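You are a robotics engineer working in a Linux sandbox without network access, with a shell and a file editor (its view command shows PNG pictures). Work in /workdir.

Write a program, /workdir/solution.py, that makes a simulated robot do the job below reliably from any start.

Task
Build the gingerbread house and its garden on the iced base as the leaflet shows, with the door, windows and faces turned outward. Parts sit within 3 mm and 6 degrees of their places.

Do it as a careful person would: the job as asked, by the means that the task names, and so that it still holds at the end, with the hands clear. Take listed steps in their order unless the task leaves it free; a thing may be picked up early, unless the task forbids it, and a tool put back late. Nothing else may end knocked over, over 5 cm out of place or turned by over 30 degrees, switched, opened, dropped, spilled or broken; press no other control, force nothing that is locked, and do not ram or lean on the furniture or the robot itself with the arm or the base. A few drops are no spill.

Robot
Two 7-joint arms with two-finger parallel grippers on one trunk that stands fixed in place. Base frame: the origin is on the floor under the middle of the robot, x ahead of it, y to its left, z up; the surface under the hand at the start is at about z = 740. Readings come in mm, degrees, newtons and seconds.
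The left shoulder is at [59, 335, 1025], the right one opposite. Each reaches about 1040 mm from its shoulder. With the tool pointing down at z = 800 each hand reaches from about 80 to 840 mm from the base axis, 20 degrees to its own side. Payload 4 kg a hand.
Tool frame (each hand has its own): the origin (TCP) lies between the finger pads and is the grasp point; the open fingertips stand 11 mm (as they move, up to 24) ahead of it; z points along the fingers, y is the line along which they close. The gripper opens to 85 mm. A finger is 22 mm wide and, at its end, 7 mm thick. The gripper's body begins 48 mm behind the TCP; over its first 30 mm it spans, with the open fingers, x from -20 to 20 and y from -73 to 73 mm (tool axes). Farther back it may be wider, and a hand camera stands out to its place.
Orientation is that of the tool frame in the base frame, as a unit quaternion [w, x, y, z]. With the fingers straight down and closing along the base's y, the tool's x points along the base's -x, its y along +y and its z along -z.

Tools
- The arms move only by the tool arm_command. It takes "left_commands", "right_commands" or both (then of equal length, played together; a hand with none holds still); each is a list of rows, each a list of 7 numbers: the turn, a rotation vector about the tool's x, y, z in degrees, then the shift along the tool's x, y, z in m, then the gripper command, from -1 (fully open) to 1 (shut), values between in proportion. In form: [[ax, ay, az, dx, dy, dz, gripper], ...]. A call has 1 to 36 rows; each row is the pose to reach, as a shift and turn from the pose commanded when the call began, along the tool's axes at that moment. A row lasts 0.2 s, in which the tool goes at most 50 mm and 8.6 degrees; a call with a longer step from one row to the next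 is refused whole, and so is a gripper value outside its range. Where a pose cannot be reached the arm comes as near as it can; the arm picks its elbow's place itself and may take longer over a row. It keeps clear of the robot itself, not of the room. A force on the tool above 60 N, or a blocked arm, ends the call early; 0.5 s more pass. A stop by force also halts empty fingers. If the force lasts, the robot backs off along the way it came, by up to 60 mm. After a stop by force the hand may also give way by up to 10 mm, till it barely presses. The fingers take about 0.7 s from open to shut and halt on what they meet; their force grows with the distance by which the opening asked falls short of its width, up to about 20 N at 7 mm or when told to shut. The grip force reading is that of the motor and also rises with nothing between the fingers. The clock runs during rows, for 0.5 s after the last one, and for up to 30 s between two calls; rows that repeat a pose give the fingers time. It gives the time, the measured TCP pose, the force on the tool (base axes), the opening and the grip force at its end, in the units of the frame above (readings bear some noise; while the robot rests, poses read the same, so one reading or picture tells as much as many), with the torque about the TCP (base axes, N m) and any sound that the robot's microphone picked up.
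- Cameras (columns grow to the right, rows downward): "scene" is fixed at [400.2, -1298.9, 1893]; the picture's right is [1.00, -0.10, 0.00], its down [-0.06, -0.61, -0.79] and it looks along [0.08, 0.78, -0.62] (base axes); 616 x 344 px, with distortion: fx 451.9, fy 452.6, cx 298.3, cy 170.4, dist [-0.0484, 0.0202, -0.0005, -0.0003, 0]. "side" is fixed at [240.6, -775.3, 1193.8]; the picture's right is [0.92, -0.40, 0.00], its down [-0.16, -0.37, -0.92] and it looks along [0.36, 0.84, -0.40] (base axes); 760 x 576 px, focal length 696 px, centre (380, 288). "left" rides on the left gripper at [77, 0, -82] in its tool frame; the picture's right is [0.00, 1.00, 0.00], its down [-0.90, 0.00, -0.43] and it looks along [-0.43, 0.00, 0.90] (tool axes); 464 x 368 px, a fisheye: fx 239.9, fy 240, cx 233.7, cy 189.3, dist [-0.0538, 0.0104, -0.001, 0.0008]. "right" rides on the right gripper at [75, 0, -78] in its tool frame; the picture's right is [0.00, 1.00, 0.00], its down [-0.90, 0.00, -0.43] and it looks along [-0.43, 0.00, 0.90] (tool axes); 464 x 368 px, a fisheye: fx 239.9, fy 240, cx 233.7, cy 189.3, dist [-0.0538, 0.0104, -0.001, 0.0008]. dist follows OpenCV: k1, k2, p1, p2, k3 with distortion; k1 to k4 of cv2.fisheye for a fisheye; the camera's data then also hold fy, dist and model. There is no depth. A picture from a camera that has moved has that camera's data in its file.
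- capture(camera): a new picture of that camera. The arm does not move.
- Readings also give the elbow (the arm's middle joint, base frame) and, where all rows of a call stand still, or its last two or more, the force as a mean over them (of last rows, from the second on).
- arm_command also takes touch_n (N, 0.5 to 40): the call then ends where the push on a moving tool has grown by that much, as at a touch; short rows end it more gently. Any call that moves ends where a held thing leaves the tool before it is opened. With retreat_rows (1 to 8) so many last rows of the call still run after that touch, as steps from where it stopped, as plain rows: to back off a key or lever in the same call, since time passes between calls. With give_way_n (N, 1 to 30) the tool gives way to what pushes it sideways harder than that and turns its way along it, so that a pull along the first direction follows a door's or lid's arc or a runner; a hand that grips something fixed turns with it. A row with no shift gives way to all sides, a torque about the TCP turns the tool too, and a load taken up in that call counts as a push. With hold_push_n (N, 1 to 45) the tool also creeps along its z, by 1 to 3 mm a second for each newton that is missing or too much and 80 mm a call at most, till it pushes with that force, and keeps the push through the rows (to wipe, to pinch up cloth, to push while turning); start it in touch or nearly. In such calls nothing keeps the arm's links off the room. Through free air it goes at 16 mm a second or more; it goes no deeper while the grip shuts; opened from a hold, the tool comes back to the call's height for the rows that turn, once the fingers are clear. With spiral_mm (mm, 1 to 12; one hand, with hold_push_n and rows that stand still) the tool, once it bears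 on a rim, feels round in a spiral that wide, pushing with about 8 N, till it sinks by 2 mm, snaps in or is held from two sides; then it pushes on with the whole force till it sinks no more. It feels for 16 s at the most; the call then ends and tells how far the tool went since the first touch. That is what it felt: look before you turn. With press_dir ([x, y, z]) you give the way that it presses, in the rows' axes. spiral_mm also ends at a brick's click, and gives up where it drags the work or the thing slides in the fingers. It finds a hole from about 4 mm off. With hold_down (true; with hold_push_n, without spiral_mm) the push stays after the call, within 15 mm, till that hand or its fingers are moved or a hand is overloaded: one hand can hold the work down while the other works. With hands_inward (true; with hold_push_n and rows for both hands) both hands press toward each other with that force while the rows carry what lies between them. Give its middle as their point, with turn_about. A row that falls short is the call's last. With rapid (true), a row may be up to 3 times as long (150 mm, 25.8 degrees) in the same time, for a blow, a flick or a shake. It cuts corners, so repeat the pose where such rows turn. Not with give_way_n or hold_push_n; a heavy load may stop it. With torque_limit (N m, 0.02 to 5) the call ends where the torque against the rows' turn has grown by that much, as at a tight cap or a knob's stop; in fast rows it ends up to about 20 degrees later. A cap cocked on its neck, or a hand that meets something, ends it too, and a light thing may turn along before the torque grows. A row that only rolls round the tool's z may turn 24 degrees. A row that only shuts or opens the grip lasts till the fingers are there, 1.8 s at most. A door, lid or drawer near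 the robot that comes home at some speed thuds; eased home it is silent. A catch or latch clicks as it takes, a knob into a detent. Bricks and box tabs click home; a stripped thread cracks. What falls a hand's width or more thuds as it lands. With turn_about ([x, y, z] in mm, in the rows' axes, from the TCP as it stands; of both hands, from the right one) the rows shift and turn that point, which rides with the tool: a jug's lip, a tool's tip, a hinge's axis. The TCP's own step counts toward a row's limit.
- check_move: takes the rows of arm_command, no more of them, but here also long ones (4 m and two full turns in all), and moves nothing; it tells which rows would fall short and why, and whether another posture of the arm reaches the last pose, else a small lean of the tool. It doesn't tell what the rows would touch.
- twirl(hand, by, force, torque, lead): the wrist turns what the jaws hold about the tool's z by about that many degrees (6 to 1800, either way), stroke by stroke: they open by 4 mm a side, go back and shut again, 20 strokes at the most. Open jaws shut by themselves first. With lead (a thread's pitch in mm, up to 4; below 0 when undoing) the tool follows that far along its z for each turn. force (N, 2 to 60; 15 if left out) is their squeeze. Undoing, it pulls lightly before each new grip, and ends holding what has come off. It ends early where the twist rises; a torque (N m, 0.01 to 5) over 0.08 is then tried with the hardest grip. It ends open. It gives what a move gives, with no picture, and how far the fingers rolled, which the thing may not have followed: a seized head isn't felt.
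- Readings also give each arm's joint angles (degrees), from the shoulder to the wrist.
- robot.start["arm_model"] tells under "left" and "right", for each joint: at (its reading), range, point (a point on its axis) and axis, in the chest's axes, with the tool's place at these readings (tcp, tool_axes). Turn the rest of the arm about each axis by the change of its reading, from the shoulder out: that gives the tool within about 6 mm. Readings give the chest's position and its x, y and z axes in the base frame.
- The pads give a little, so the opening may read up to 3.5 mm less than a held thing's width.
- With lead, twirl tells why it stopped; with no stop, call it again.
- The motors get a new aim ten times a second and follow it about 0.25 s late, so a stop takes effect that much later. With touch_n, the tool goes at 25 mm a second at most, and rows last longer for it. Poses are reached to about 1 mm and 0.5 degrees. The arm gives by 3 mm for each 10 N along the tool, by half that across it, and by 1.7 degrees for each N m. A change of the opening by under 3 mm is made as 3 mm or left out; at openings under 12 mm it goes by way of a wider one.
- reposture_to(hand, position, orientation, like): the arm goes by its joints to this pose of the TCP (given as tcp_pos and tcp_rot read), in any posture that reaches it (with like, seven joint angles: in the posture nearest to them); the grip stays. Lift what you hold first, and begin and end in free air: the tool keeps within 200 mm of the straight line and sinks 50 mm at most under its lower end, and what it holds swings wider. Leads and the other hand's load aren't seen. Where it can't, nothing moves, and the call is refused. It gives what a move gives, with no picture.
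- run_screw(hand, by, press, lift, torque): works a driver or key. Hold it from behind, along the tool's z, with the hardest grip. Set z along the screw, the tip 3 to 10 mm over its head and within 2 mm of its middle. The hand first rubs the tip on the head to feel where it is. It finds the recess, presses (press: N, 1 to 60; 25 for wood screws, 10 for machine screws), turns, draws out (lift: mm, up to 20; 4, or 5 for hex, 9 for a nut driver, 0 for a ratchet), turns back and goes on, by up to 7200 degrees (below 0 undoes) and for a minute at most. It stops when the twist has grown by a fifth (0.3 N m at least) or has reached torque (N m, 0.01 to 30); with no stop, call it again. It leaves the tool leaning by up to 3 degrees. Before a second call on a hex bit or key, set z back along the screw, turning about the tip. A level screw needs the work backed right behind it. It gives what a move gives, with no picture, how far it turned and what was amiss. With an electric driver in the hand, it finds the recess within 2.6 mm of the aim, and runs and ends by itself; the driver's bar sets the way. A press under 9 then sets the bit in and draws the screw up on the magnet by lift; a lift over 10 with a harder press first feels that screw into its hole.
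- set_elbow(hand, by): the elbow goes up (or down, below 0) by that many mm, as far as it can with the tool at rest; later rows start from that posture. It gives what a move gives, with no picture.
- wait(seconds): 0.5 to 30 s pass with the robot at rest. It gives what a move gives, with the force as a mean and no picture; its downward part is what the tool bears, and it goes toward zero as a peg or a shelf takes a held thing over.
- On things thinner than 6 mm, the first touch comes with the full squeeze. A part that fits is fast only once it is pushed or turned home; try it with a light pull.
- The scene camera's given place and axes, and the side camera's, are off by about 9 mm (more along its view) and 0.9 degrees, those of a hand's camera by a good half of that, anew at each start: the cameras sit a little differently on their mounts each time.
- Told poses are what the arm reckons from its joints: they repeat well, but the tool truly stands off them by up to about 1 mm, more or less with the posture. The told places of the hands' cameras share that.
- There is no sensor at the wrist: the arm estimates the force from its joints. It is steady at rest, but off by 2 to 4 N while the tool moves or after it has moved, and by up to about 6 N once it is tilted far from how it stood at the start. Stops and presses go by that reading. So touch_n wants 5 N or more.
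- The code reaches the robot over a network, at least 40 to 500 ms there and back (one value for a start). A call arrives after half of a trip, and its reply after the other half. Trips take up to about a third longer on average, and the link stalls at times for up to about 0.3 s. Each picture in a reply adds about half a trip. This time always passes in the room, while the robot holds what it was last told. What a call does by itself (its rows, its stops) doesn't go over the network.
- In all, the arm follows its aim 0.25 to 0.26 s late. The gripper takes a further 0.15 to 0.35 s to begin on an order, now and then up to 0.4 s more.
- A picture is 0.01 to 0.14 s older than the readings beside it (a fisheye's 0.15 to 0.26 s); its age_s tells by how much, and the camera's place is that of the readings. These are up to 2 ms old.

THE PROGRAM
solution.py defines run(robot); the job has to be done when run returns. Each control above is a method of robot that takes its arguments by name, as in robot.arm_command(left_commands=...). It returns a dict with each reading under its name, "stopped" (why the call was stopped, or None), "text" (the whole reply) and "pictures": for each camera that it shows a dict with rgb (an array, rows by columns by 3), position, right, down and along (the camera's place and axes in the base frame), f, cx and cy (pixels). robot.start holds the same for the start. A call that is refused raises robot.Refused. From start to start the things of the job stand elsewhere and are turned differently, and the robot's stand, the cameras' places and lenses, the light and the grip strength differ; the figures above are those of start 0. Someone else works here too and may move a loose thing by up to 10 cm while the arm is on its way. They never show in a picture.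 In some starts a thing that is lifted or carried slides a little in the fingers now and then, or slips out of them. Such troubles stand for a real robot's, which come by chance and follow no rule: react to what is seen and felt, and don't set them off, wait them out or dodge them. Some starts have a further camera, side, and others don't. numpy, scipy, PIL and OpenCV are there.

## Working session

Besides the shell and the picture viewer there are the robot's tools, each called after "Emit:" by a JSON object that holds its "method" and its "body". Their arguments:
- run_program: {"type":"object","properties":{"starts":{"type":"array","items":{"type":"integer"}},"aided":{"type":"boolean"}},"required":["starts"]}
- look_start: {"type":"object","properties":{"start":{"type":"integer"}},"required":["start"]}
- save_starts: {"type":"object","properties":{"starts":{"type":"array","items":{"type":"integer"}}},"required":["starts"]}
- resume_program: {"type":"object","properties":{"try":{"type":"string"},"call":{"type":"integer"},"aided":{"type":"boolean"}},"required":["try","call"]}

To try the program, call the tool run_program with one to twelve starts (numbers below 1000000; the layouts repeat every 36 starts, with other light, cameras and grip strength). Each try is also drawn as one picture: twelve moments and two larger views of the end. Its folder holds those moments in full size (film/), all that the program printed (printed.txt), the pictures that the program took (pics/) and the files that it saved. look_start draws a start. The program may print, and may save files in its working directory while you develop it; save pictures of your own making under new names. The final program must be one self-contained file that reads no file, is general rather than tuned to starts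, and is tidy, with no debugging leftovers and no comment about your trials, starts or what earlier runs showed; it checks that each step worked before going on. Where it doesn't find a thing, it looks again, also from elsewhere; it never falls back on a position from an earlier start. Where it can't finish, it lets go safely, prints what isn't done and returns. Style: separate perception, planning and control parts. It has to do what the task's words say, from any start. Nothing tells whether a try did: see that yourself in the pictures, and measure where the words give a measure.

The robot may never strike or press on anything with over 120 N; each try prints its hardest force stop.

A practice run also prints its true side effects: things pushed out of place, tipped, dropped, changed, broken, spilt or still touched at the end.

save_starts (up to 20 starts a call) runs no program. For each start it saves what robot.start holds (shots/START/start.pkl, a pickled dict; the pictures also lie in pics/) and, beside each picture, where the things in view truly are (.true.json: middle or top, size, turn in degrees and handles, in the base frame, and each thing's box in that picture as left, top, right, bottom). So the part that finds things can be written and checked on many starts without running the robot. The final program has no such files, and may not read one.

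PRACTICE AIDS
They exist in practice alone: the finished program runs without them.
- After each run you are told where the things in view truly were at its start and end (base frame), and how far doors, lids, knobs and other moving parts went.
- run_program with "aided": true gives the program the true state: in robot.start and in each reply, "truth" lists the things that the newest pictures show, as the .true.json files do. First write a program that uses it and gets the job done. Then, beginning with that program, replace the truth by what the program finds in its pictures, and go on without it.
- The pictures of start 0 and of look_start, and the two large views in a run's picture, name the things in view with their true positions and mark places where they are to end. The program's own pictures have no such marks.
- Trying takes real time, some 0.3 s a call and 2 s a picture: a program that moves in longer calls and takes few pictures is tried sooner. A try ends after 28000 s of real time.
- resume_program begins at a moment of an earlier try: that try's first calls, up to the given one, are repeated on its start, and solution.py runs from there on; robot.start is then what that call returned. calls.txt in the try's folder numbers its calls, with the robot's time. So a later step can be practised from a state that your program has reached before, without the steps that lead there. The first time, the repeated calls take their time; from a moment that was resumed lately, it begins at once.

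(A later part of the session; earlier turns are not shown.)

```bash
cd /workdir; wc -l src/*.py dev/*.py | tail -60; cat src/1_geometry.py src/2_kit.py
```

```text
   268 src/1_geometry.py
   175 src/2_kit.py
   474 src/3_perception.py
   406 src/4_planning.py
   119 src/5_control.py
   296 src/6_job.py
    59 dev/ba.py
    38 dev/ba2.py
     5 dev/build.py
    13 dev/crop.py
    17 dev/e1.py
    24 dev/e2.py
    25 dev/e3.py
    27 dev/e4.py
    14 dev/e5.py
    19 dev/e6.py
    32 dev/e7.py
    26 dev/e8.py
     3 dev/ed.py
    97 dev/hook.py
     7 dev/lay.py
    11 dev/leaf.py
   133 dev/lib0.py
     2 dev/m_all.py
     4 dev/m_cal.py
    13 dev/m_res.py
    20 dev/m_servo.py
    52 dev/mock.py
    18 dev/mock_extra.py
    19 dev/outl.py
    33 dev/plan.py
    28 dev/rv.py
    25 dev/show.py
    17 dev/t1.py
    13 dev/t10.py
    29 dev/t11.py
    12 dev/t12.py
    30 dev/t13.py
    11 dev/t14.py
    30 dev/t15.py
    14 dev/t16.py
    22 dev/t17.py
    23 dev/t18.py
    16 dev/t19.py
     9 dev/t2.py
    20 dev/t3.py
    42 dev/t30.py
    13 dev/t31.py
    27 dev/t32.py
    21 dev/t33.py
    27 dev/t4.py
    23 dev/t5.py
    17 dev/t6.py
    10 dev/t7.py
    11 dev/t8.py
    20 dev/t9.py
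    40 dev/tp.py
     9 dev/truth.py
    20 dev/vw.py
  3028 total
"""Builds the gingerbread house and its garden on the iced base, as the leaflet shows.

Lengths are in mm, angles in degrees, poses are 4 x 4 matrices. The parts of this file:
geometry, the kit, perception, planning, control and the job itself.
"""
import functools
import itertools
import math

import cv2
import numpy as np
from scipy.spatial.transform import Rotation

# =====================================================================================
# Geometry
# =====================================================================================

UP = np.array([0.0, 0.0, 1.0])
inverse = np.linalg.inv
norm = np.linalg.norm


def unit(v):
    v = np.asarray(v, float)
    return v / np.maximum(norm(v, axis=-1, keepdims=True), 1e-9)


def dot(a, b):
    return (a * b).sum(-1)


def make_pose(rotation, position):
    pose = np.eye(4)
    pose[:3, :3], pose[:3, 3] = rotation, position
    return pose


def frame(x=0.0, y=0.0, z=0.0, rx=0.0, ry=0.0, rz=0.0):
    """A pose from turns about the fixed x, y and z axes, followed by a shift."""
    (cx, sx), (cy, sy), (cz, sz) = ((math.cos(math.radians(a)), math.sin(math.radians(a))) for a in (rx, ry, rz))
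    return np.array([[cz * cy, cz * sy * sx - sz * cx, cz * sy * cx + sz * sx, x],
                     [sz * cy, sz * sy * sx + cz * cx, sz * sy * cx - cz * sx, y],
                     [-sy, cy * sx, cy * cx, z], [0.0, 0.0, 0.0, 1.0]])


def from_step(step):
    """A pose from six numbers: a shift and a rotation vector."""
    return make_pose(Rotation.from_rotvec(step[3:], degrees=True).as_matrix(), step[:3])


def to_step(pose):
    return np.r_[pose[:3, 3], Rotation.from_matrix(pose[:3, :3]).as_rotvec(degrees=True)]


def apply(pose, points):
    return np.asarray(points, float) @ pose[:3, :3].T + pose[:3, 3]


def shifted(pose, shift):
    return make_pose(pose[:3, :3], pose[:3, 3] + shift)


def turned(pose, rotation_vector, point):
    """The pose after a turn about an axis through a point, both in the outer frame."""
    turn = Rotation.from_rotvec(rotation_vector, degrees=True).as_matrix()
    return make_pose(turn, point - turn @ point) @ pose


def gap(a, b):
    """The distance and the angle between two poses."""
    step = to_step(inverse(a) @ b)
    return norm(step[:3]), norm(step[3:])


def even_steps(poses, shift, turn):
    """Poses along a path, its first left out, each at most a shift and a turn from the one before."""
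    steps = [to_step(inverse(a) @ b) for a, b in zip(poses, poses[1:])]
    done = np.cumsum([0] + [max(norm(step[:3]) / shift, norm(step[3:]) / turn, 1e-6) for step in steps])
    stations = np.interp(np.linspace(0, done[-1], math.ceil(done[-1]) + 1)[1:-1], done, range(len(done)))
    return [poses[int(s)] @ from_step(steps[int(s)] * (s % 1)) for s in stations] + poses[-1:]


def heading(pose):
    return math.degrees(math.atan2(pose[1, 0], pose[0, 0]))


def slant(pose):
    return math.degrees(math.acos(min(1.0, pose[2, 2])))


def level(pose):
    return frame(*pose[:3, 3], rz=heading(pose))


def direction(angle):
    return np.array([math.cos(math.radians(angle)), math.sin(math.radians(angle)), 0.0])


def along_line(point, line):
    """The pose at a point whose x runs along a line and whose y is level."""
    y = unit(np.cross(UP, line))
    return make_pose(np.c_[unit(line), y, np.cross(unit(line), y)], point)


def smooth(share):
    share = min(max(share, 0.0), 1.0)
    return share * share * (3 - 2 * share)


def arc(x, y, radius, start, stop, count):
    return [(x, y) + radius * direction(a)[:2] for a in np.linspace(start, stop, count)]


def circle(x, y, radius, count=16):
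    return arc(x, y, radius, 0, 360, count + 1)[:-1]


def rectangle(x, y, width, depth):
    return [(x + i * width / 2, y + j * depth / 2) for i, j in ((-1, -1), (1, -1), (1, 1), (-1, 1))]


def mirrored(half):
    """A whole outline from its right half, which runs from the bottom to the top."""
    return list(half) + [(-x, y) for x, y in reversed(half) if abs(x) > 1e-6]


def spread(length, spacing):
    """Evenly spaced fractions of a length, clear of both ends."""
    count = max(1, round(length / spacing))
    return (np.arange(count) + 0.5) / count


# Colour classes, as bits
BROWN, TAN, GREY, WHITE, RED, GREEN, DARK = (1 << k for k in range(7))
PALE = GREY | WHITE
ANY = BROWN | TAN | PALE | RED | GREEN

# Kinds of feature: the outline against the background, an edge on a face, a thin line on a face
OUTLINE, EDGE, LINE = range(3)


class Features:
    """Points on a model where a picture shows a change of colour.

    Each has five vectors (point, tangent, outward direction, the normals of the two faces that
    meet there) and three numbers (kind, colours inside, colours outside).
    """

    def __init__(self, vectors=(), codes=()):
        self.vectors = np.array(vectors, float).reshape(-1, 5, 3)
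        self.codes = np.array(codes, int).reshape(-1, 3)

    def __add__(self, other):
        return Features(np.r_[self.vectors, other.vectors], np.r_[self.codes, other.codes])

    def __getitem__(self, chosen):
        return Features(self.vectors[chosen], self.codes[chosen])

    def __len__(self):
        return len(self.codes)

    def moved(self, pose):
        vectors = self.vectors @ pose[:3, :3].T
        vectors[:, 0] += pose[:3, 3]
        return Features(vectors, self.codes)


def marks(points, height, kind, inside, outside, closed=False, spacing=4.0):
    """Features along a line on a face that looks along z; its inside lies on the left."""
    points = [np.array([x, y, height]) for x, y in points]
    vectors = []
    for a, b in zip(points, points[1:] + points[:1] * closed):
        tangent = unit(b - a)
        vectors += [(a + (b - a) * f, tangent, np.cross(tangent, UP), UP, UP) for f in spread(norm(b - a), spacing)]
    return Features(vectors, [(kind, inside, outside)] * len(vectors))


class Prism:
    """A counter-clockwise polygon drawn out along its z, set into a model by a pose."""

    def __init__(self, outline, low, high, colour, place=np.eye(4)):
        self.corners = np.array(outline, float)
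        self.sides = np.roll(self.corners, -1, axis=0) - self.corners
        self.low, self.high, self.colour, self.place = low, high, colour, place
        self.bounds = np.array([np.r_[self.corners.min(0), low], np.r_[self.corners.max(0), high]])

    def features(self, spacing, outside, caps=True):
        vectors = []
        tangents = unit(np.c_[self.sides, np.zeros(len(self.sides))])
        normals = np.cross(tangents, UP)
        for k, (corner, side) in enumerate(zip(self.corners, self.sides)):
            for z, cap in ((self.low, -UP), (self.high, UP)) * caps:
                vectors += [(np.r_[corner + side * f, z], tangents[k], normals[k] + cap, normals[k], cap)
                            for f in spread(norm(side), spacing)]
            if np.cross(tangents[k - 1], tangents[k])[2] > 0.01:
                length = self.high - self.low
                vectors += [(np.r_[corner, self.low + length * f], UP, normals[k - 1] + normals[k],
                             normals[k - 1], normals[k]) for f in spread(length, min(spacing, length / 3))]
        return Features(vectors, [(OUTLINE, self.colour, outside)] * len(vectors)).moved(self.place)

    def cloud(self):
        """Points on the surface, for collision checks."""
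        contour = self.corners.astype(np.float32)
        flat = [c + s * f for c, s in zip(self.corners, self.sides) for f in np.arange(0, 1, 1 / math.ceil(norm(s) / 8))]
        grid = itertools.product(*(np.arange(a + 7, b, 14.0) for a, b in self.bounds.T[:2]))
        flat += [p for p in grid if cv2.pointPolygonTest(contour, p, False) > 0]
        heights = np.linspace(self.low, self.high, 2 + int((self.high - self.low) / 19))
        return apply(self.place, [(x, y, z) for x, y in flat for z in heights])

    def entry(self, pose, origin, rays):
        """How many ray lengths from the origin each ray enters the prism (infinite for a miss)."""
        back = inverse(pose @ self.place)
        start, rays = apply(back, origin), rays @ back[:3, :3].T + 1e-9
        limits = (self.bounds[:, None] - start) / rays
        first, last = limits.min(0), limits.max(0)
        near = (first.max(1) < last.min(1)) & (last.min(1) > 0)
        result = np.full(len(rays), np.inf)
        if near.any():
            ray, first, last = rays[near, None], first[near, 2:], last[near, 2:]
            to = self.corners - start[:2]
            cross = ray[..., 0] * self.sides[:, 1] - ray[..., 1] * self.sides[:, 0] + 1e-15
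            at = (to[:, 0] * self.sides[:, 1] - to[:, 1] * self.sides[:, 0]) / cross
            along = (to[:, 0] * ray[..., 1] - to[:, 1] * ray[..., 0]) / cross
            crossed = (along >= 0) & (along < 1) & (at > first)
            through_side = np.where(crossed & (at < last), at, np.inf).min(1)
            result[near] = np.where(crossed.sum(1) % 2 == 1, first[:, 0], through_side)
        return result


def first_hits(solids, origin, rays):
    """Where each ray first meets one of the solids (pairs of a prism and a pose), and its colour (0 for a miss)."""
    entries = np.array([solid.entry(pose, origin, rays) for solid, pose in solids])
    colours = np.array([solid.colour for solid, _ in solids])
    return entries.min(0), colours[entries.argmin(0)] * np.isfinite(entries.min(0))


def solids_of(things):
    return [(solid, thing.pose) for thing in things for solid in thing.model.solids]


class Model:
    """The shape and the look of one kind of thing."""

    def __init__(self, solids, features):
        self.solids, self.features = solids, features
        self.cloud = np.vstack([solid.cloud() for solid in solids])
        self.bounds = np.array([self.cloud.min(0), self.cloud.max(0)])
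        self.middle = self.bounds.mean(0)


class Thing:
    """A thing in the room. It moves with its parent: a rack, the base or a hand."""

    def __init__(self, name, model, local, parent=None):
        self.name, self.model, self.local, self.parent = name, model, local, parent

    @property
    def pose(self):
        return self.local if self.parent is None else self.parent.pose @ self.local

    def put(self, pose, parent):
        self.parent = parent
        self.local = pose if parent is None else inverse(parent.pose) @ pose

    def correct(self, change):
        self.put(change @ self.pose, self.parent)


# =====================================================================================
# The kit and the gripper
# =====================================================================================

TABLE_Z = 740.0
BASE_SIZE, RACK_SIZE, ROOF_SIZE = (300.0, 220.0, 16.0), (200.0, 190.0, 18.0), (104.0, 160.0, 7.0)
LEAFLET_FOOT = (380.0, 50.0, 0.0)
STICK_LENGTH, STICK_RADIUS = 150.0, 5.0
TAB_DEPTH = 12.0
APEX, PITCH = 121.6, 40.0
STANDING = frame(rx=90)     # a standing cookie: x across, z up, its iced face toward -y


def tab(half):
    return [(half - 1.5, -TAB_DEPTH), (half, 1.5 - TAB_DEPTH), (half, 0)]


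def on_slope(down, out):
    c, s = direction(PITCH)[:2]
    return down * c + out * s, APEX - down * s + out * c


def cookie(half_outline, icing=Features(), colour=BROWN):
    plate = Prism(mirrored(half_outline), -3.5, 3.5, colour, STANDING)
    return Model([plate], plate.features(3.0, ANY & ~colour & ~RED) + icing.moved(STANDING))


def piping(lines, height):
    return sum((marks(line, height, LINE, PALE, BROWN) for line in lines), Features())


def slab(size, colour):
    """A board with rounded corners and its origin in the middle of its top."""
    x, y, radius = size[0] / 2 - 5, size[1] / 2 - 5, 5
    return Prism(mirrored(arc(x, -y, radius, -90, 0, 3) + arc(x, y, radius, 0, 90, 3)), -size[2], 0, colour)


def rod(start, end, radius, colour):
    axis = unit(np.subtract(end, start))
    side = unit(np.cross([0.3, 1.0, 0.1], axis))
    place = make_pose(np.c_[side, np.cross(axis, side), axis], start)
    return Prism(circle(0, 0, radius, 12), 0, norm(np.subtract(end, start)), colour, place)


def make_base():
    """The base, and a model of its slots alone."""
    slots = [(HOUSE_X, y, 63.4) for y in GABLE_Y] + [(x, y, 31.2) for x, y in GARDEN_SLOTS.values()]
    outlines = [rectangle(x, y, length, 10.3) for x, y, length in slots]
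    outlines += [circle(x, CANE_Y, 5.55, 12) for x in CANE_X]
    cake, icing = slab(BASE_SIZE, BROWN), Prism(rectangle(0, 0, BASE_SIZE[0] - 12, BASE_SIZE[1] - 12), -1, 0.05, WHITE)
    rim, edges = cake.features(7.0, PALE), sum((marks(o, 0, EDGE, BROWN, PALE, True, 3.5) for o in outlines), Features())
    return Model([cake, icing], edges + rim[rim.vectors[:, 0, 2] < -1]), Model([icing], edges)


def make_leaflet():
    """It leans back toward +y. The origin is the middle of the strip of table under its foot."""
    width, depth = LEAFLET_FOOT[:2]
    sheet = Prism(rectangle(0, 150, width, 300), -0.2, 0, WHITE, frame(y=-depth / 2, rx=58.5))
    foot = marks([(-width / 2, 110), (-width / 2, 0), (width / 2, 0), (width / 2, 110)], 0, EDGE, PALE, GREY, spacing=5.0)
    return Model([sheet], foot.moved(sheet.place))


def make_rack():
    board = slab(RACK_SIZE, TAN)
    return Model([board], board.features(7.0, PALE))


def make_roof():
    """Origin under the knob; x runs from the ridge to the eave and y along the ridge."""
    plate = Prism(rectangle(0, 0, *ROOF_SIZE[:2]), 0, 7, BROWN)
    knob = Prism(circle(0, 0, 9.6), 7, 24, RED)
    rows = {-46: range(-7, 8, 2), -26: (-2, 0, 2), -6: (-7, -5, -3, 3, 5, 7), 16.5: range(-6, 7, 2), 38: range(-7, 8, 2)}
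    scallops = [arc(x, 9.5 * k, 9.5, -60, 60, 4) for x, places in rows.items() for k in places]
    holes = [marks(rectangle(-21, y, 20.2, 9.2), 7, EDGE, PALE, BROWN, True) for y in (-50, 50)]
    features = plate.features(6.0, PALE | TAN) + knob.features(6.0, BROWN, False) + piping(scallops, 7.6)
    return Model([plate, knob], sum(holes, features))


def make_cane():
    """Origin where the stem enters its hole; the hook points along x."""
    path = [(x, 0, z) for x, z in [(0, -TAB_DEPTH)] + arc(11, 48.5, 11, 180, -20, 6)]
    rods = [rod(a, b, 3.8, colour) for a, b, colour in zip(path, path[1:], [RED] + [RED, PALE] * 3)]
    features = rods[0].features(5.0, PALE | TAN, False)
    for k, piece in enumerate(rods[1:]):
        features += piece.features(1.5, BROWN | TAN if k % 2 else ~RED, False)
    for k, angle in enumerate(range(140, 0, -40)):
        joint = frame(11, 0, 48.5, ry=-angle) @ frame(11)
        features += Features([(3.9 * d, np.cross(UP, d), UP * (-1) ** (k + 1), d, d) for d in map(direction, range(0, 360, 20))],
                             [(EDGE, RED, PALE | DARK)] * 18).moved(joint)
    return Model(rods, features)


def make_stick():
    """Origin in its middle; it lies along x."""
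    body = rod((-STICK_LENGTH / 2, 0, 0), (STICK_LENGTH / 2, 0, 0), STICK_RADIUS, RED)
    return Model([body], body.features(4.0, PALE | BROWN | TAN))


# Where the parts go, in the frame of the base, whose garden lies toward -y
HOUSE_X, GABLE_Y = -30.0, (-15.0, 85.0)
CANE_X, CANE_Y = (-58.0, -14.0), -80.0
GARDEN_SLOTS = {"gingerbread man": (40.0, -72.0), "snowman": (105.0, -35.0), "forked tree": (105.0, 50.0),
                "left fence": (-108.0, -92.0), "right fence": (108.0, -92.0)}

GABLE_OUTLINE = (tab(30) + [(66, 0), (66, 66.2), (55.7, 74.8), (54.35, 72), (54.35, 36), (45.65, 36), (45.65, 72),
                            (44.2, 76), (44.2, 84.5)]
                 + [on_slope(*p) for p in ((40, 0), (40, 9), (38, 12), (24, 12), (22, 9), (22, 0), (0, 0))])
TREE_SIDE = [(33, 0), (33, 13), (17.5, 35), (26, 35), (13.5, 57), (20.5, 57)]
WINDOW_BARS = [line for s in (-1, 1) for k in (-1, 0, 1)
               for line in ([(21 * s + 12 * k, 22), (21 * s + 12 * k, 46)], [(11 * s, 34 + 14 * k), (31 * s, 34 + 14 * k)])]
FENCE_BARS = [[(x, 4), (x, 26)] for x in (-25.5, -8.5, 8.5, 25.5)] + [[(-29, z), (29, z)] for z in (9.5, 19.5)]

BASE, SLOTS = make_base()
LEAFLET = make_leaflet()
RACK = make_rack()
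ROOF = make_roof()
CANE = make_cane()
STICK = make_stick()
DOOR_GABLE = cookie(GABLE_OUTLINE, marks([(15, 7)] + arc(0, 35.5, 15, 0, 180, 9) + [(-15, 7)], 4, EDGE, RED, ANY & ~RED))
WINDOW_GABLE = cookie(GABLE_OUTLINE)
WALL = cookie([(43.7, 0), (45.65, 3), (45.65, 38), (54.35, 38), (54.35, 3), (56.3, 0), (68, 0), (68, 74)],
              piping(WINDOW_BARS, 4))
FENCE = cookie(tab(14) + [(34, 0), (34, 25.5), (25.5, 35), (17, 25.5), (8.5, 35), (0, 25.5)], piping(FENCE_BARS, 4))
MAN = cookie(tab(14) + [(17.3, 6), (16, 11), (10.7, 19.5), (10.7, 34)] + arc(19, 40, 6, -90, 90, 5)
             + arc(0, 57, 12, -66, 90, 7))
SNOWMAN = cookie(tab(14) + arc(0, 17, 20, -45, 66, 7) + arc(0, 46, 13, -45, 90, 6),
                 marks(arc(0, 17, 18.3, -45, 225, 16), 3.8, EDGE, PALE, BROWN | TAN))
FORKED_TREE = cookie(tab(14) + TREE_SIDE + [(10.5, 76), (5.8, 76), (4.35, 73), (4.35, 40)], colour=BROWN | GREEN)
POINTED_TREE = cookie([(0, 42), (4.35, 42), (4.35, 3), (5.8, 0)] + TREE_SIDE + [(0, 96)], colour=BROWN | GREEN)

# What stands in each rack: name, model and pose in the rack's frame, whose front lies toward -y
RACK_CONTENTS = {
    "wall rack": [("window gable", WINDOW_GABLE, frame(-12.5, 72)), ("door gable", DOOR_GABLE, frame(-12.5, 24)),
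                  ("rear wall", WALL, frame(-12.5, -24, -TAB_DEPTH)), ("front wall", WALL, frame(-12.5, -72, -TAB_DEPTH))],
    "garden rack": [("forked tree", FORKED_TREE, frame(-52, 65)), ("pointed tree", POINTED_TREE, frame(52, 65, -TAB_DEPTH)),
                    ("gingerbread man", MAN, frame(-70, 0)), ("snowman", SNOWMAN, frame(4, 0)),
                    ("first fence", FENCE, frame(-52, -65)), ("second fence", FENCE, frame(52, -65)),
                    ("front cane", CANE, frame(72.8, -20, ry=6.5)), ("rear cane", CANE, frame(72.8, 20, ry=6.5))]}


def on_table(model, pose):
    """The pose in which a thing rests level on the table there."""
    return frame(*pose[:2, 3], TABLE_Z - model.bounds[0, 2], rz=heading(pose))


CAMERA = np.array([76.0, 0.0, -80.0])       # in the tool frame


def fingertip(opening):
    """How far the fingertips stand ahead of the TCP."""
    return math.sqrt(57.0 ** 2 - (opening / 2 - 5) ** 2) - 32.6


def finger_boxes(opening):
    """Boxes (lowest and highest corner, in the tool frame) around the fingers and their links."""
    h, t = opening / 2, fingertip(opening)
    finger = [(11, h, h + 7.5, t - 38, t), (11, h, h + 14, t - 43, t - 6), (14, h, min(h + 33, 74), t - 54, t - 42),
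              (17, min(h, 15), min(h + 46, 74), t - 70, t - 54)]
    boxes = [((-x, a, z0), (x, b, z1)) for x, y0, y1, z0, z1 in finger for a, b in ((y0, y1), (-y1, -y0))]
    span = 66 + opening / 10
    return np.array(boxes + [((-20, -span, -88), (20, span, -46))])


def hand_boxes(opening):
    """The fingers, the gripper's body, the cameras and the wrist."""
    rest = [((-57, -45, -190), (39, 45, -78)), ((39, -18, -125), (101, 18, -79)),
            ((39, -48, -190), (86, 48, -120)), ((-48, -48, -360), (48, 48, -190))]
    return np.r_[finger_boxes(opening), rest]


@functools.cache
def hand_model(opening):
    return Model([Prism(rectangle(*(a + b)[:2] / 2, *(b - a)[:2]), a[2], b[2], DARK) for a, b in hand_boxes(opening)], Features())
```

```bash
cd /workdir; cat src/4_planning.py
```

```text
# =====================================================================================
# Planning
# =====================================================================================

SHOULDERS = {"left": np.array([59.0, 335.0, 1025.0]), "right": np.array([59.0, -335.0, 1025.0])}
UPPER_ARM, FOREARM, WRIST = 421.0, 314.5, 309.5
MAX_REACH, MAX_TWIST = 726.0, 155.0
FINGERS_DOWN = frame(ry=180)
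NEAR_EDGE = 275.0       # nothing is moved nearer to the robot than this, lest it leave the table
STICK_ROOM = 85.0       # the stick can be picked up beside the house from this distance to the base
HOVER = 10.0     # how far a held part stays from everything while it is lined up


class Trouble(Exception):
    """A step did not work or cannot be done."""


def forearm(side, point, axis):
    """The forearm's direction and the wrist's distance from the shoulder, for a TCP and a tool axis."""
    reach = point - WRIST * axis - SHOULDERS[side]
    line, distance = unit(reach), np.clip(norm(reach, axis=-1, keepdims=True), 200.0, 733.0)
    along = (UPPER_ARM ** 2 - FOREARM ** 2 + distance ** 2) / (2 * distance)
    across = unit(np.cross(UP, line))
    elbow = unit(np.cross(line, across) + across * (0.3 if side == "left" else -0.3))
    return unit(line * (distance - along) - elbow * np.sqrt(UPPER_ARM ** 2 - along ** 2)), norm(reach, axis=-1)


def tool_pose(side, point, axis, twist_angle):
    """The pose with this TCP and tool axis in which the last joint stands at about this angle."""
    y = unit(np.cross(axis, forearm(side, point, axis)[0]))
    return make_pose(np.c_[np.cross(y, axis), y, axis], point) @ frame(rz=twist_angle)


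def posture(side, poses):
    """For tool poses: the wrist's distance from the shoulder, its bend and its twist."""
    x, y, axis, point = np.moveaxis(poses[..., :3, :], -1, 0)
    arm, distance = forearm(side, point, axis)
    bend = np.arccos(np.clip(dot(arm, axis), -1, 1))
    return distance, np.degrees(bend), np.degrees(np.arctan2(-dot(arm, y), dot(arm, x)))


def twist(side, poses):
    return posture(side, poses)[2]


def strain(side, poses):
    """How near the arm is to its limits in tool poses; over 1 is out of reach."""
    distance, bend, turn = posture(side, poses)
    near_trunk = np.maximum(420 - poses[..., 0, 3] + WRIST * poses[..., 0, 2], 0) / 220
    return np.max(np.abs([(distance - 540) / (MAX_REACH - 540), (bend - 62) / 50, turn / MAX_TWIST, near_trunk]), axis=0)


def within_reach(side, pose, pivot, limit=MAX_REACH):
    """The pose, leaned about a point toward the shoulder as far as the arm's length needs."""
    for _ in range(8):
        wrist = pose[:3, 3] - WRIST * pose[:3, 2]
        excess = norm(wrist - SHOULDERS[side]) - limit
        if excess < 0.1:
            break
        axis = np.cross(unit(wrist - SHOULDERS[side]), wrist - pivot)
        pose = turned(pose, unit(axis) * min(math.degrees(excess / norm(axis)), 10.0), pivot)
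    return pose


def gaze(side, target, distance, twist_angle, tilt=(0.0, 0.0, 0.0)):
    """A tool pose that points down at a target from a distance, so that its camera has it in clear view."""
    axis = unit(0.15 * unit(target - SHOULDERS[side]) - UP + tilt)
    leaned = within_reach(side, tool_pose(side, target - axis * distance, axis, 0.0), target, 700.0)
    return tool_pose(side, leaned[:3, 3], leaned[:3, 2], twist_angle)


def clearance(boxes, pose, cloud):
    """The distance of boxes, given in the frame of a pose, from the table and from a cloud of points."""
    free = (np.minimum(boxes[:, 0] * pose[2, :3], boxes[:, 1] * pose[2, :3]).sum(1) + pose[2, 3]).min() - TABLE_Z
    free, points = min(free, 20.0), pose[:3, :3].T @ (cloud - pose[:3, 3]).T
    points = points[:, ((points > boxes.min((0, 1))[:, None] - 20) & (points < boxes.max((0, 1))[:, None] + 20)).all(0)]
    beyond = np.maximum(np.maximum(boxes[:, 0, :, None] - points, points - boxes[:, 1, :, None]), 0)
    return min(free, math.sqrt((beyond ** 2).sum(1).min(initial=np.inf)))


def route(side, start, start_twist, end, opening, load, cloud):
    """Poses from start to end on the lowest arch that keeps the hand and its load clear."""
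    boxes, end_twist = hand_boxes(opening), twist(side, end)
    pivot = np.array([0.0, 0.0, fingertip(opening)]) if load is None else load.local[:3, 3]

    def pose_at(share, top):
        progress = share if top is None else smooth((share - 0.12) / 0.76)
        axis, point = (start + (end - start) * progress)[:3, 2:].T
        if top is not None:
            point[2] += (top - point[2]) * smooth(min(share, 1 - share) / 0.3)
        pose = tool_pose(side, point, unit(axis), start_twist + (end_twist - start_twist) * progress)
        return within_reach(side, pose, apply(pose, pivot), MAX_REACH + 3)

    def room(pose):
        free = clearance(boxes, pose, cloud)
        return free if load is None else min(free, clearance(load.model.bounds[None], pose @ load.local, cloud))

    ends = [(pose[:3, 3], room(pose)) for pose in (start, end)]
    best = (-np.inf, None)
    for lift in (None, 0, 30, 60, 100, 150):
        top = None if lift is None else max(start[2, 3], end[2, 3]) + lift
        poses = [pose_at(share, top) for share in np.linspace(0, 1, 61)[1:]]
        wanted = [min([18.0] + [0.7 * free - 0.5 + 0.2 * norm(pose[:3, 3] - at) for at, free in ends]) for pose in poses]
        spare = min(room(pose) - need for pose, need in zip(poses, wanted))
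        best = max(best, (spare, poses), key=lambda entry: entry[0])
        if spare >= 0:
            break
    if best[0] < -9:
        raise Trouble("no clear way for the %s hand" % side)
    return best[1]


def viewpoints(scene, side, twist_now, part):
    """Poses from which a hand's camera sees a part face on, the best first and each from another side."""
    target = apply(part.pose, part.model.middle)
    normal = part.pose[:3, 2] if part.model in (ROOF, STICK) else part.pose[:3, 1]
    cloud, others = scene.cloud(), solids_of([thing for thing in scene if thing is not part])
    axes = [-direction(turn) * direction(tilt)[1] - UP * direction(tilt)[0] for turn in range(0, 360, 30) for tilt in (10, 28)]
    poses = np.array([tool_pose(side, target - axis * distance, axis, angle)
                      for axis in axes for distance in (110, 150) for angle in range(-135, 136, 45)])
    poses = poses[strain(side, poses) < 0.95]
    eyes, points = poses[:, :3, :3] @ CAMERA + poses[:, :3, 3], apply(part.pose, part.model.cloud[::5])
    seen = (first_hits(others, eye, points - eye)[0] > 0.99 for eye in eyes)
    worth = (np.abs(unit(eyes - target) @ normal) * [share.mean() for share in seen]
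             - norm(eyes - target, axis=1) / 1000 - np.abs(twist(side, poses) - twist_now) / 1500)
    taken = []
    for k in np.argsort(-worth):
        if all(norm(eyes[k] - eye) > 110 for eye in taken) and clearance(hand_boxes(85), poses[k], cloud) >= 20:
            taken.append(eyes[k])
            yield poses[k]


class Hold:
    """A way to hold a thing: the tool's pose in the thing's frame and the openings that go with it."""

    def __init__(self, anchor, depth, width, squeezed, play, cost, leans=(0,)):
        self.tool = anchor @ FINGERS_DOWN @ frame(z=depth - fingertip(width))
        self.width, self.squeezed, self.cost, self.leans = width, squeezed, cost, np.array(leans)
        self.wide, self.loose, self.by_faces = width + 2 * play, width + play, width == 7


def face_hold(anchor, cost):
    """A cookie by its faces. It breaks in a harder grip, and it may be leaned in its slot for reach."""
    return Hold(anchor, 12, 7, 6.4, 8, cost, (0, -3, 3, -6, 6))


def cookie_holds(*anchors):
    """With the hand tilted in the cookie's plane."""
    return [face_hold(frame(x, 0, z, ry=tilt) @ frame(rz=flip), abs(tilt) / 35 + abs(x) / 40)
            for x, z in anchors for tilt in (0, -12, 12, -24, 24, -35, 35) for flip in (0, 180)]


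def peg_holds():
    """A gable by one of its pegs, which lets the hand lean far out of its plane."""
    x, z = on_slope(31, 2)
    return [Hold(frame(rz=turn) @ frame(x, 0, z, ry=PITCH) @ frame(rx=tilt, z=abs(tilt) / 16) @ frame(rz=flip), 0, 18, 17.2, 6, 5)
            for turn in (0, 180) for tilt in (-24, -14, 14, 24) for flip in (-90, 90)]


def branch_holds():
    """By the branches on one side, which leaves room for the forked tree."""
    return [face_hold(frame(rz=turn) @ frame(7 + direction(tilt) @ (11, 12, 0), 0, 60 - tilt / 4, ry=tilt) @ frame(rz=flip), tilt / 35)
            for turn in (0, 180) for tilt in (0, 12, 24, 35) for flip in (0, 180)]


def knob_holds():
    """By the knob, with the lowest corner of the fingers just clear of the roof."""
    return [Hold(frame(z=8 + np.abs(direction(tilt)) @ (12, 11, 0), ry=tilt, rz=turn), 12, 19.2, 17.8, 8, abs(tilt) / 40)
            for turn in range(0, 360, 30) for tilt in (0, -14, 14, -27, 27, -40, 40)]


def cane_holds():
    """Across the hook, which keeps the hand slim toward the house."""
    return [Hold(frame(10.7, shift, 56 - abs(tilt) / 9, rx=tilt) @ frame(rz=turn), 12, 29, 24.5, 6,
                 abs(tilt) / 35 + abs(shift) / 12)
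            for shift in (0, -6, 6) for tilt in (0, -12, 12, -24, 24, -35, 35) for turn in (-90, 90)]


def stick_holds(along=0.0, rolls=(0,)):
    """From above, with the lowest corner of the fingers just under the stick's axis."""
    return [Hold(frame(along + 7 * np.sign(tilt), rx=roll) @ frame(z=11 * abs(direction(tilt)[1]) - 3.4 + abs(roll) / 10, ry=tilt)
                 @ frame(rz=flip), 0, 10, 9.0, 7, abs(tilt) / 20 + abs(roll) / 6 + abs(along) / 20)
            for tilt in (0, -12, 12, -24, 24) for roll in rolls for flip in (0, 180)]


HOLDS = {DOOR_GABLE: cookie_holds((0, 103)) + peg_holds(), WINDOW_GABLE: cookie_holds((0, 103)) + peg_holds(),
         WALL: cookie_holds((0, 62)), FENCE: cookie_holds((0, 24), (-12, 24), (12, 24), (-24, 24), (24, 24)),
         MAN: cookie_holds((0, 57)), SNOWMAN: cookie_holds((0, 47)), FORKED_TREE: cookie_holds((0, 58)),
         POINTED_TREE: branch_holds(), ROOF: knob_holds(), CANE: cane_holds(), STICK: [hold for along in (0, -25, 25, -50, 50) for hold in stick_holds(along)]}


class Place:
    """Where a part belongs: its equally good poses, and its way there along its own z.

    The part is clear of all at 'depth' above its seat, meets what guides it at 'entry', and is let
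    go at 'release' from its seat, after a sideways move of 'snug' along its x. 'guides' names the
    places of the parts that it has to fit.
    """

    def __init__(self, name, model, poses, depth=TAB_DEPTH, entry=TAB_DEPTH, guides=(), release=np.eye(4), snug=0.0):
        self.name, self.model, self.poses, self.release = name, model, poses, release
        self.depth, self.entry, self.guides, self.snug = depth, entry, guides, snug


def leaflet_steps():
    """The places on the base in the order of the leaflet; those in one list take parts that are alike."""
    house, gables = frame(HOUSE_X, np.mean(GABLE_Y)), ("door gable", "window gable")
    slot = {name: frame(*centre) for name, centre in GARDEN_SLOTS.items()}
    x, z = on_slope(ROOF_SIZE[0] / 2 + 0.5, 0)
    ridge = house @ frame(z=APEX + STICK_RADIUS / direction(90 - PITCH)[0])
    sides = (("right", 0), ("left", 180))
    return [[Place("door gable", DOOR_GABLE, [frame(HOUSE_X, GABLE_Y[0])])],
            [Place("window gable", WINDOW_GABLE, [frame(HOUSE_X, GABLE_Y[1], rz=180)])],
            [Place(name + " wall", WALL, [house @ frame(rz=turn) @ frame(50, rz=90)], 80, 46, gables) for name, turn in sides],
            [Place(name + " roof", ROOF, [house @ frame(rz=turn) @ frame(x, 0, z, ry=PITCH)], 14, 12, gables, frame(z=0.5))
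             for name, turn in sides],
            [Place("gingerbread man", MAN, [slot["gingerbread man"]])],
            [Place("snowman", SNOWMAN, [slot["snowman"]])],
            [Place("forked tree", FORKED_TREE, [slot["forked tree"]])],
            [Place("peppermint stick", STICK, [ridge @ frame(rz=turn) for turn in (-90, 90)], 10, 3, (), frame(z=1.0))],
            [Place(name + " fence", FENCE, [slot[name + " fence"]]) for name, _ in sides],
            [Place(name + " cane", CANE, [frame(x, CANE_Y, rz=turn)], release=frame(z=2.5, ry=-2), snug=1.2)
             for (name, turn), x in zip(sides, CANE_X[::-1])],
            [Place("pointed tree", POINTED_TREE, [slot["forked tree"] @ frame(rz=turn) for turn in (-90, 90)],
                   76, 40, ("forked tree",))]]


def guided(goal, model, guides):
    """The goal, shifted as the parts that it has to fit (pairs of a true and a planned pose) stand off."""
    shifts = []
    for true, planned in guides:
        crossing = apply(inverse(planned) @ goal, model.middle) * (1, 0, 1)
        shifts.append((apply(true, crossing) - apply(planned, crossing)) * (1, 1, 0))
    return shifted(goal, np.clip(np.mean(shifts, axis=0), -2, 2)) if shifts else goal


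def strain_cost(side, tools, limit=1.0):
    """The cost of reaching each of some groups of tool poses; infinite beyond the limit."""
    worst = strain(side, tools).max(-1)
    return np.where(worst > limit, np.inf, 6 * np.maximum(worst - 0.6, 0) ** 2)


def crowding_cost(tools, opening, cloud):
    free = min(clearance(hand_boxes(opening), tool, cloud) for tool in tools)
    return max(10 - free, 0) / 5 if free > 0.5 else np.inf


class Pick:
    """The cheapest way for one hand to take a part in one hold."""

    def __init__(self, side, part, hold, cloud):
        self.side, self.part, self.hold, self.cost = side, part, hold, np.inf
        tools = np.array([[self.tool(lean, rise) for rise in (0, TAB_DEPTH + 3)] for lean in hold.leans])
        costs = hold.cost + 0.25 * np.abs(hold.leans) + strain_cost(side, tools)
        for k in np.argsort(costs):
            if costs[k] < self.cost:
                cost = costs[k] + crowding_cost(tools[k], self.opening(hold.leans[k]), cloud)
                if cost < self.cost:
                    self.cost, self.lean, self.twist = cost, hold.leans[k], twist(side, tools[k, 0])

    def tool(self, lean, rise=0.0):
        start = along_line(*self.part.pose[:3, [3, 0]].T) if len(self.hold.leans) > 1 else self.part.pose
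        return start @ frame(rx=lean) @ frame(z=rise) @ self.hold.tool

    def opening(self, lean):
        """Wide enough to pass the top of a part that does not yet lean as the hand does."""
        if len(self.hold.leans) == 1:
            return self.hold.wide
        top = apply(inverse(self.tool(lean)) @ self.part.pose, (0, 0, self.part.model.bounds[1, 2]))
        return self.hold.wide + 2 * abs(top[1])


class Plan:
    """A pick, and the pose of a place to which it brings the part."""

    def __init__(self, pick, place, goal):
        self.pick, self.place, self.goal = pick, place, goal
        self.tools = np.array([goal @ place.release @ frame(z=z) @ pick.hold.tool for z in (0, place.depth + HOVER)])
        self.cost = pick.cost


def plans_for(scene, part, places, origin, holds=None):
    """For each place, whose poses are given in the frame 'origin': the plans that touch nothing."""
    cloud = scene.cloud(without=[part])
    around_part = cloud[norm(cloud - part.pose[:3, 3], axis=1) < 300]
    picks = [Pick(side, part, hold, around_part) for side in SHOULDERS for hold in holds or HOLDS[part.model]]
    plans = {}
    for place in places:
        around_place = cloud[norm(cloud - (origin @ place.poses[0])[:3, 3], axis=1) < 300]
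        plans[part, place] = [Plan(pick, place, goal) for pick in picks if pick.cost < np.inf for goal in place.poses]
        for plan in plans[part, place]:
            plan.cost += crowding_cost(origin @ plan.tools, plan.pick.hold.loose, around_place)
    return plans


def cheapest(plans, origin, limit):
    """The cost of the best of some plans, with the reach at the place, and that plan. 99 stands for none."""
    best = (99.0, None)
    for side in SHOULDERS:
        own = [plan for plan in plans if plan.pick.side == side and plan.cost < np.inf]
        if own:
            tools = origin @ np.array([plan.tools for plan in own])
            turning = np.abs(twist(side, tools[:, 0]) - [plan.pick.twist for plan in own]) / 400
            costs = strain_cost(side, tools, limit) + turning + [plan.cost for plan in own]
            best = min(best, (costs.min(), own[costs.argmin()]), key=lambda entry: entry[0])
    return best


def pair_up(plans, origin, limit=1.0):
    """Pairs like parts with their places at the least cost. Gives the costs and plans, cheapest first."""
    parts, places = (list(dict.fromkeys(keys)) for keys in zip(*plans))
    best = {pair: cheapest(options, origin, limit) for pair, options in plans.items()}
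    pairings = [[best[pair] for pair in zip(order, places)] for order in itertools.permutations(parts)]
    return sorted(min(pairings, key=lambda pairing: sum(cost for cost, _ in pairing)), key=lambda entry: entry[0])


def step_plans(scene, parts, places, origin):
    return {pair: plans for part in parts for pair, plans in plans_for(scene, part, places, origin).items()}


def forecast(scene, steps):
    """The plans of all steps, each made as if those before were done and the base stood free."""
    scene, result = scene.copy(), []
    base = scene["base"]
    base.put(shifted(level(base.pose), (0, 3000, 0)), None)
    for places in steps:
        parts = [thing for thing in scene if thing.model is places[0].model]
        if parts[0].model is not STICK:
            result.append(step_plans(scene, parts, places, base.pose))
        for part, place in zip(parts, places):
            part.put(base.pose @ place.poses[0], base)
    return result


def margin(model, pose, cloud):
    """The level distance of points from the outline of a thing; below 0 where they lie inside it."""
    beyond = np.abs(apply(inverse(level(pose)), cloud) - model.middle)[:, :2] - np.ptp(model.bounds, axis=0)[:2] / 2
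    return (norm(np.maximum(beyond, 0), axis=1) + np.minimum(beyond.max(1), 0)).min()


def clear_shifts(scene, reach=200):
    """The shifts by which the base can slide in a straight line, nearest first."""
    base = scene["base"]
    cloud = scene.cloud(without=[thing for thing in scene if thing.model in (BASE, STICK)])
    cloud = cloud[(cloud[:, 2] < TABLE_Z + 30) & (norm(cloud - base.pose[:3, 3], axis=1) < reach + 220)]
    nearest = apply(base.pose, BASE.cloud)[:, 0].min()
    needed, shifts = min(margin(BASE, base.pose, cloud) - 1, 18), [np.zeros(3)]
    for angle in range(0, 360, 10):
        for shift in np.outer(np.arange(12, reach, 12), direction(angle)):
            if margin(BASE, shifted(base.pose, shift), cloud) < needed or nearest + shift[0] < min(nearest, NEAR_EDGE):
                break
            shifts.append(shift)
    return sorted(shifts, key=norm)


def base_shift(scene, steps):
    """The shift of the base that brings all its places within reach; zero if they are."""
    plans, origin = forecast(scene, steps), level(scene["base"].pose)

    def cost(shift, limit):
        return sum(cost for step in plans for cost, _ in pair_up(step, shifted(origin, shift), limit)) + norm(shift) / 15

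    if cost(np.zeros(3), 0.98) < 99:
        return np.zeros(3)
    return min((shift for shift in clear_shifts(scene) if shift[0] <= 0), key=lambda shift: cost(shift, 0.96))


def stick_margins(scene, shift):
    """How far the stick is from the base at the start, the middle and the end of a shift."""
    stick = stick_axis(scene["peppermint stick"].pose)
    return [margin(BASE, shifted(scene["base"].pose, shift * share), stick) for share in (0, 0.5, 1)]


def freeing_shift(scene):
    """A short shift of the base away from the stick."""
    return max(clear_shifts(scene), key=lambda shift: min(stick_margins(scene, shift)[2], 60) - (norm(shift) + shift[0]) / 8)


def drag_tools(scene, shift):
    """Hands and poses, in the base's frame, in which one open finger stands in the door gable's slot to slide the base."""
    base, options = scene["base"], []
    cloud = scene.cloud(without=[base])
    for side, turn, tilt, flip in itertools.product(SHOULDERS, (0, 180), (0, -10, 10, -20, 20), (0, 180)):
        spot = frame(HOUSE_X + 16, GABLE_Y[0], 5 * abs(direction(tilt)[1]) - 5.5, ry=tilt) @ frame(rx=6, rz=turn)
        tool = spot @ frame(y=46, rz=flip) @ FINGERS_DOWN @ frame(z=-fingertip(85))
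        poses = np.array([shifted(base.pose @ tool, step) for step in (UP * 30, 0, shift)])
        options.append((strain_cost(side, poses) + abs(tilt) / 20 + crowding_cost(poses[:2], 85, cloud), side, tool))
    return min(options, key=lambda option: option[0])


def parking_place(scene, shift):
    """A free spot on the table for the stick, clear of the base's way."""
    base = scene["base"]
    cloud = np.vstack([scene.cloud(without=[scene["peppermint stick"]])[::2]]
                      + [apply(shifted(base.pose, shift * share), BASE.cloud[::3]) for share in (0.5, 1)])

    def worth(spot):
        from_base = min(margin(BASE, shifted(base.pose, step), stick_axis(spot)) for step in (0, shift))
        return min(margin(STICK, spot, cloud), 45) + min(from_base, STICK_ROOM + 10) - norm(spot[:2, 3] - (480, 0)) / 30

    spots = [frame(x, y, TABLE_Z + STICK_RADIUS, rz=turn) for x in range(340, 741, 25) for y in range(-480, 481, 40)
             for turn in (0, 45, 90, 135)]
    spot = max((spot for spot in spots if stick_axis(spot)[:, 0].min() > NEAR_EDGE + 15), key=worth)
    return Place("free spot", STICK, [spot, spot @ frame(rz=180)], 20, 3, (), frame(z=0.5))
```

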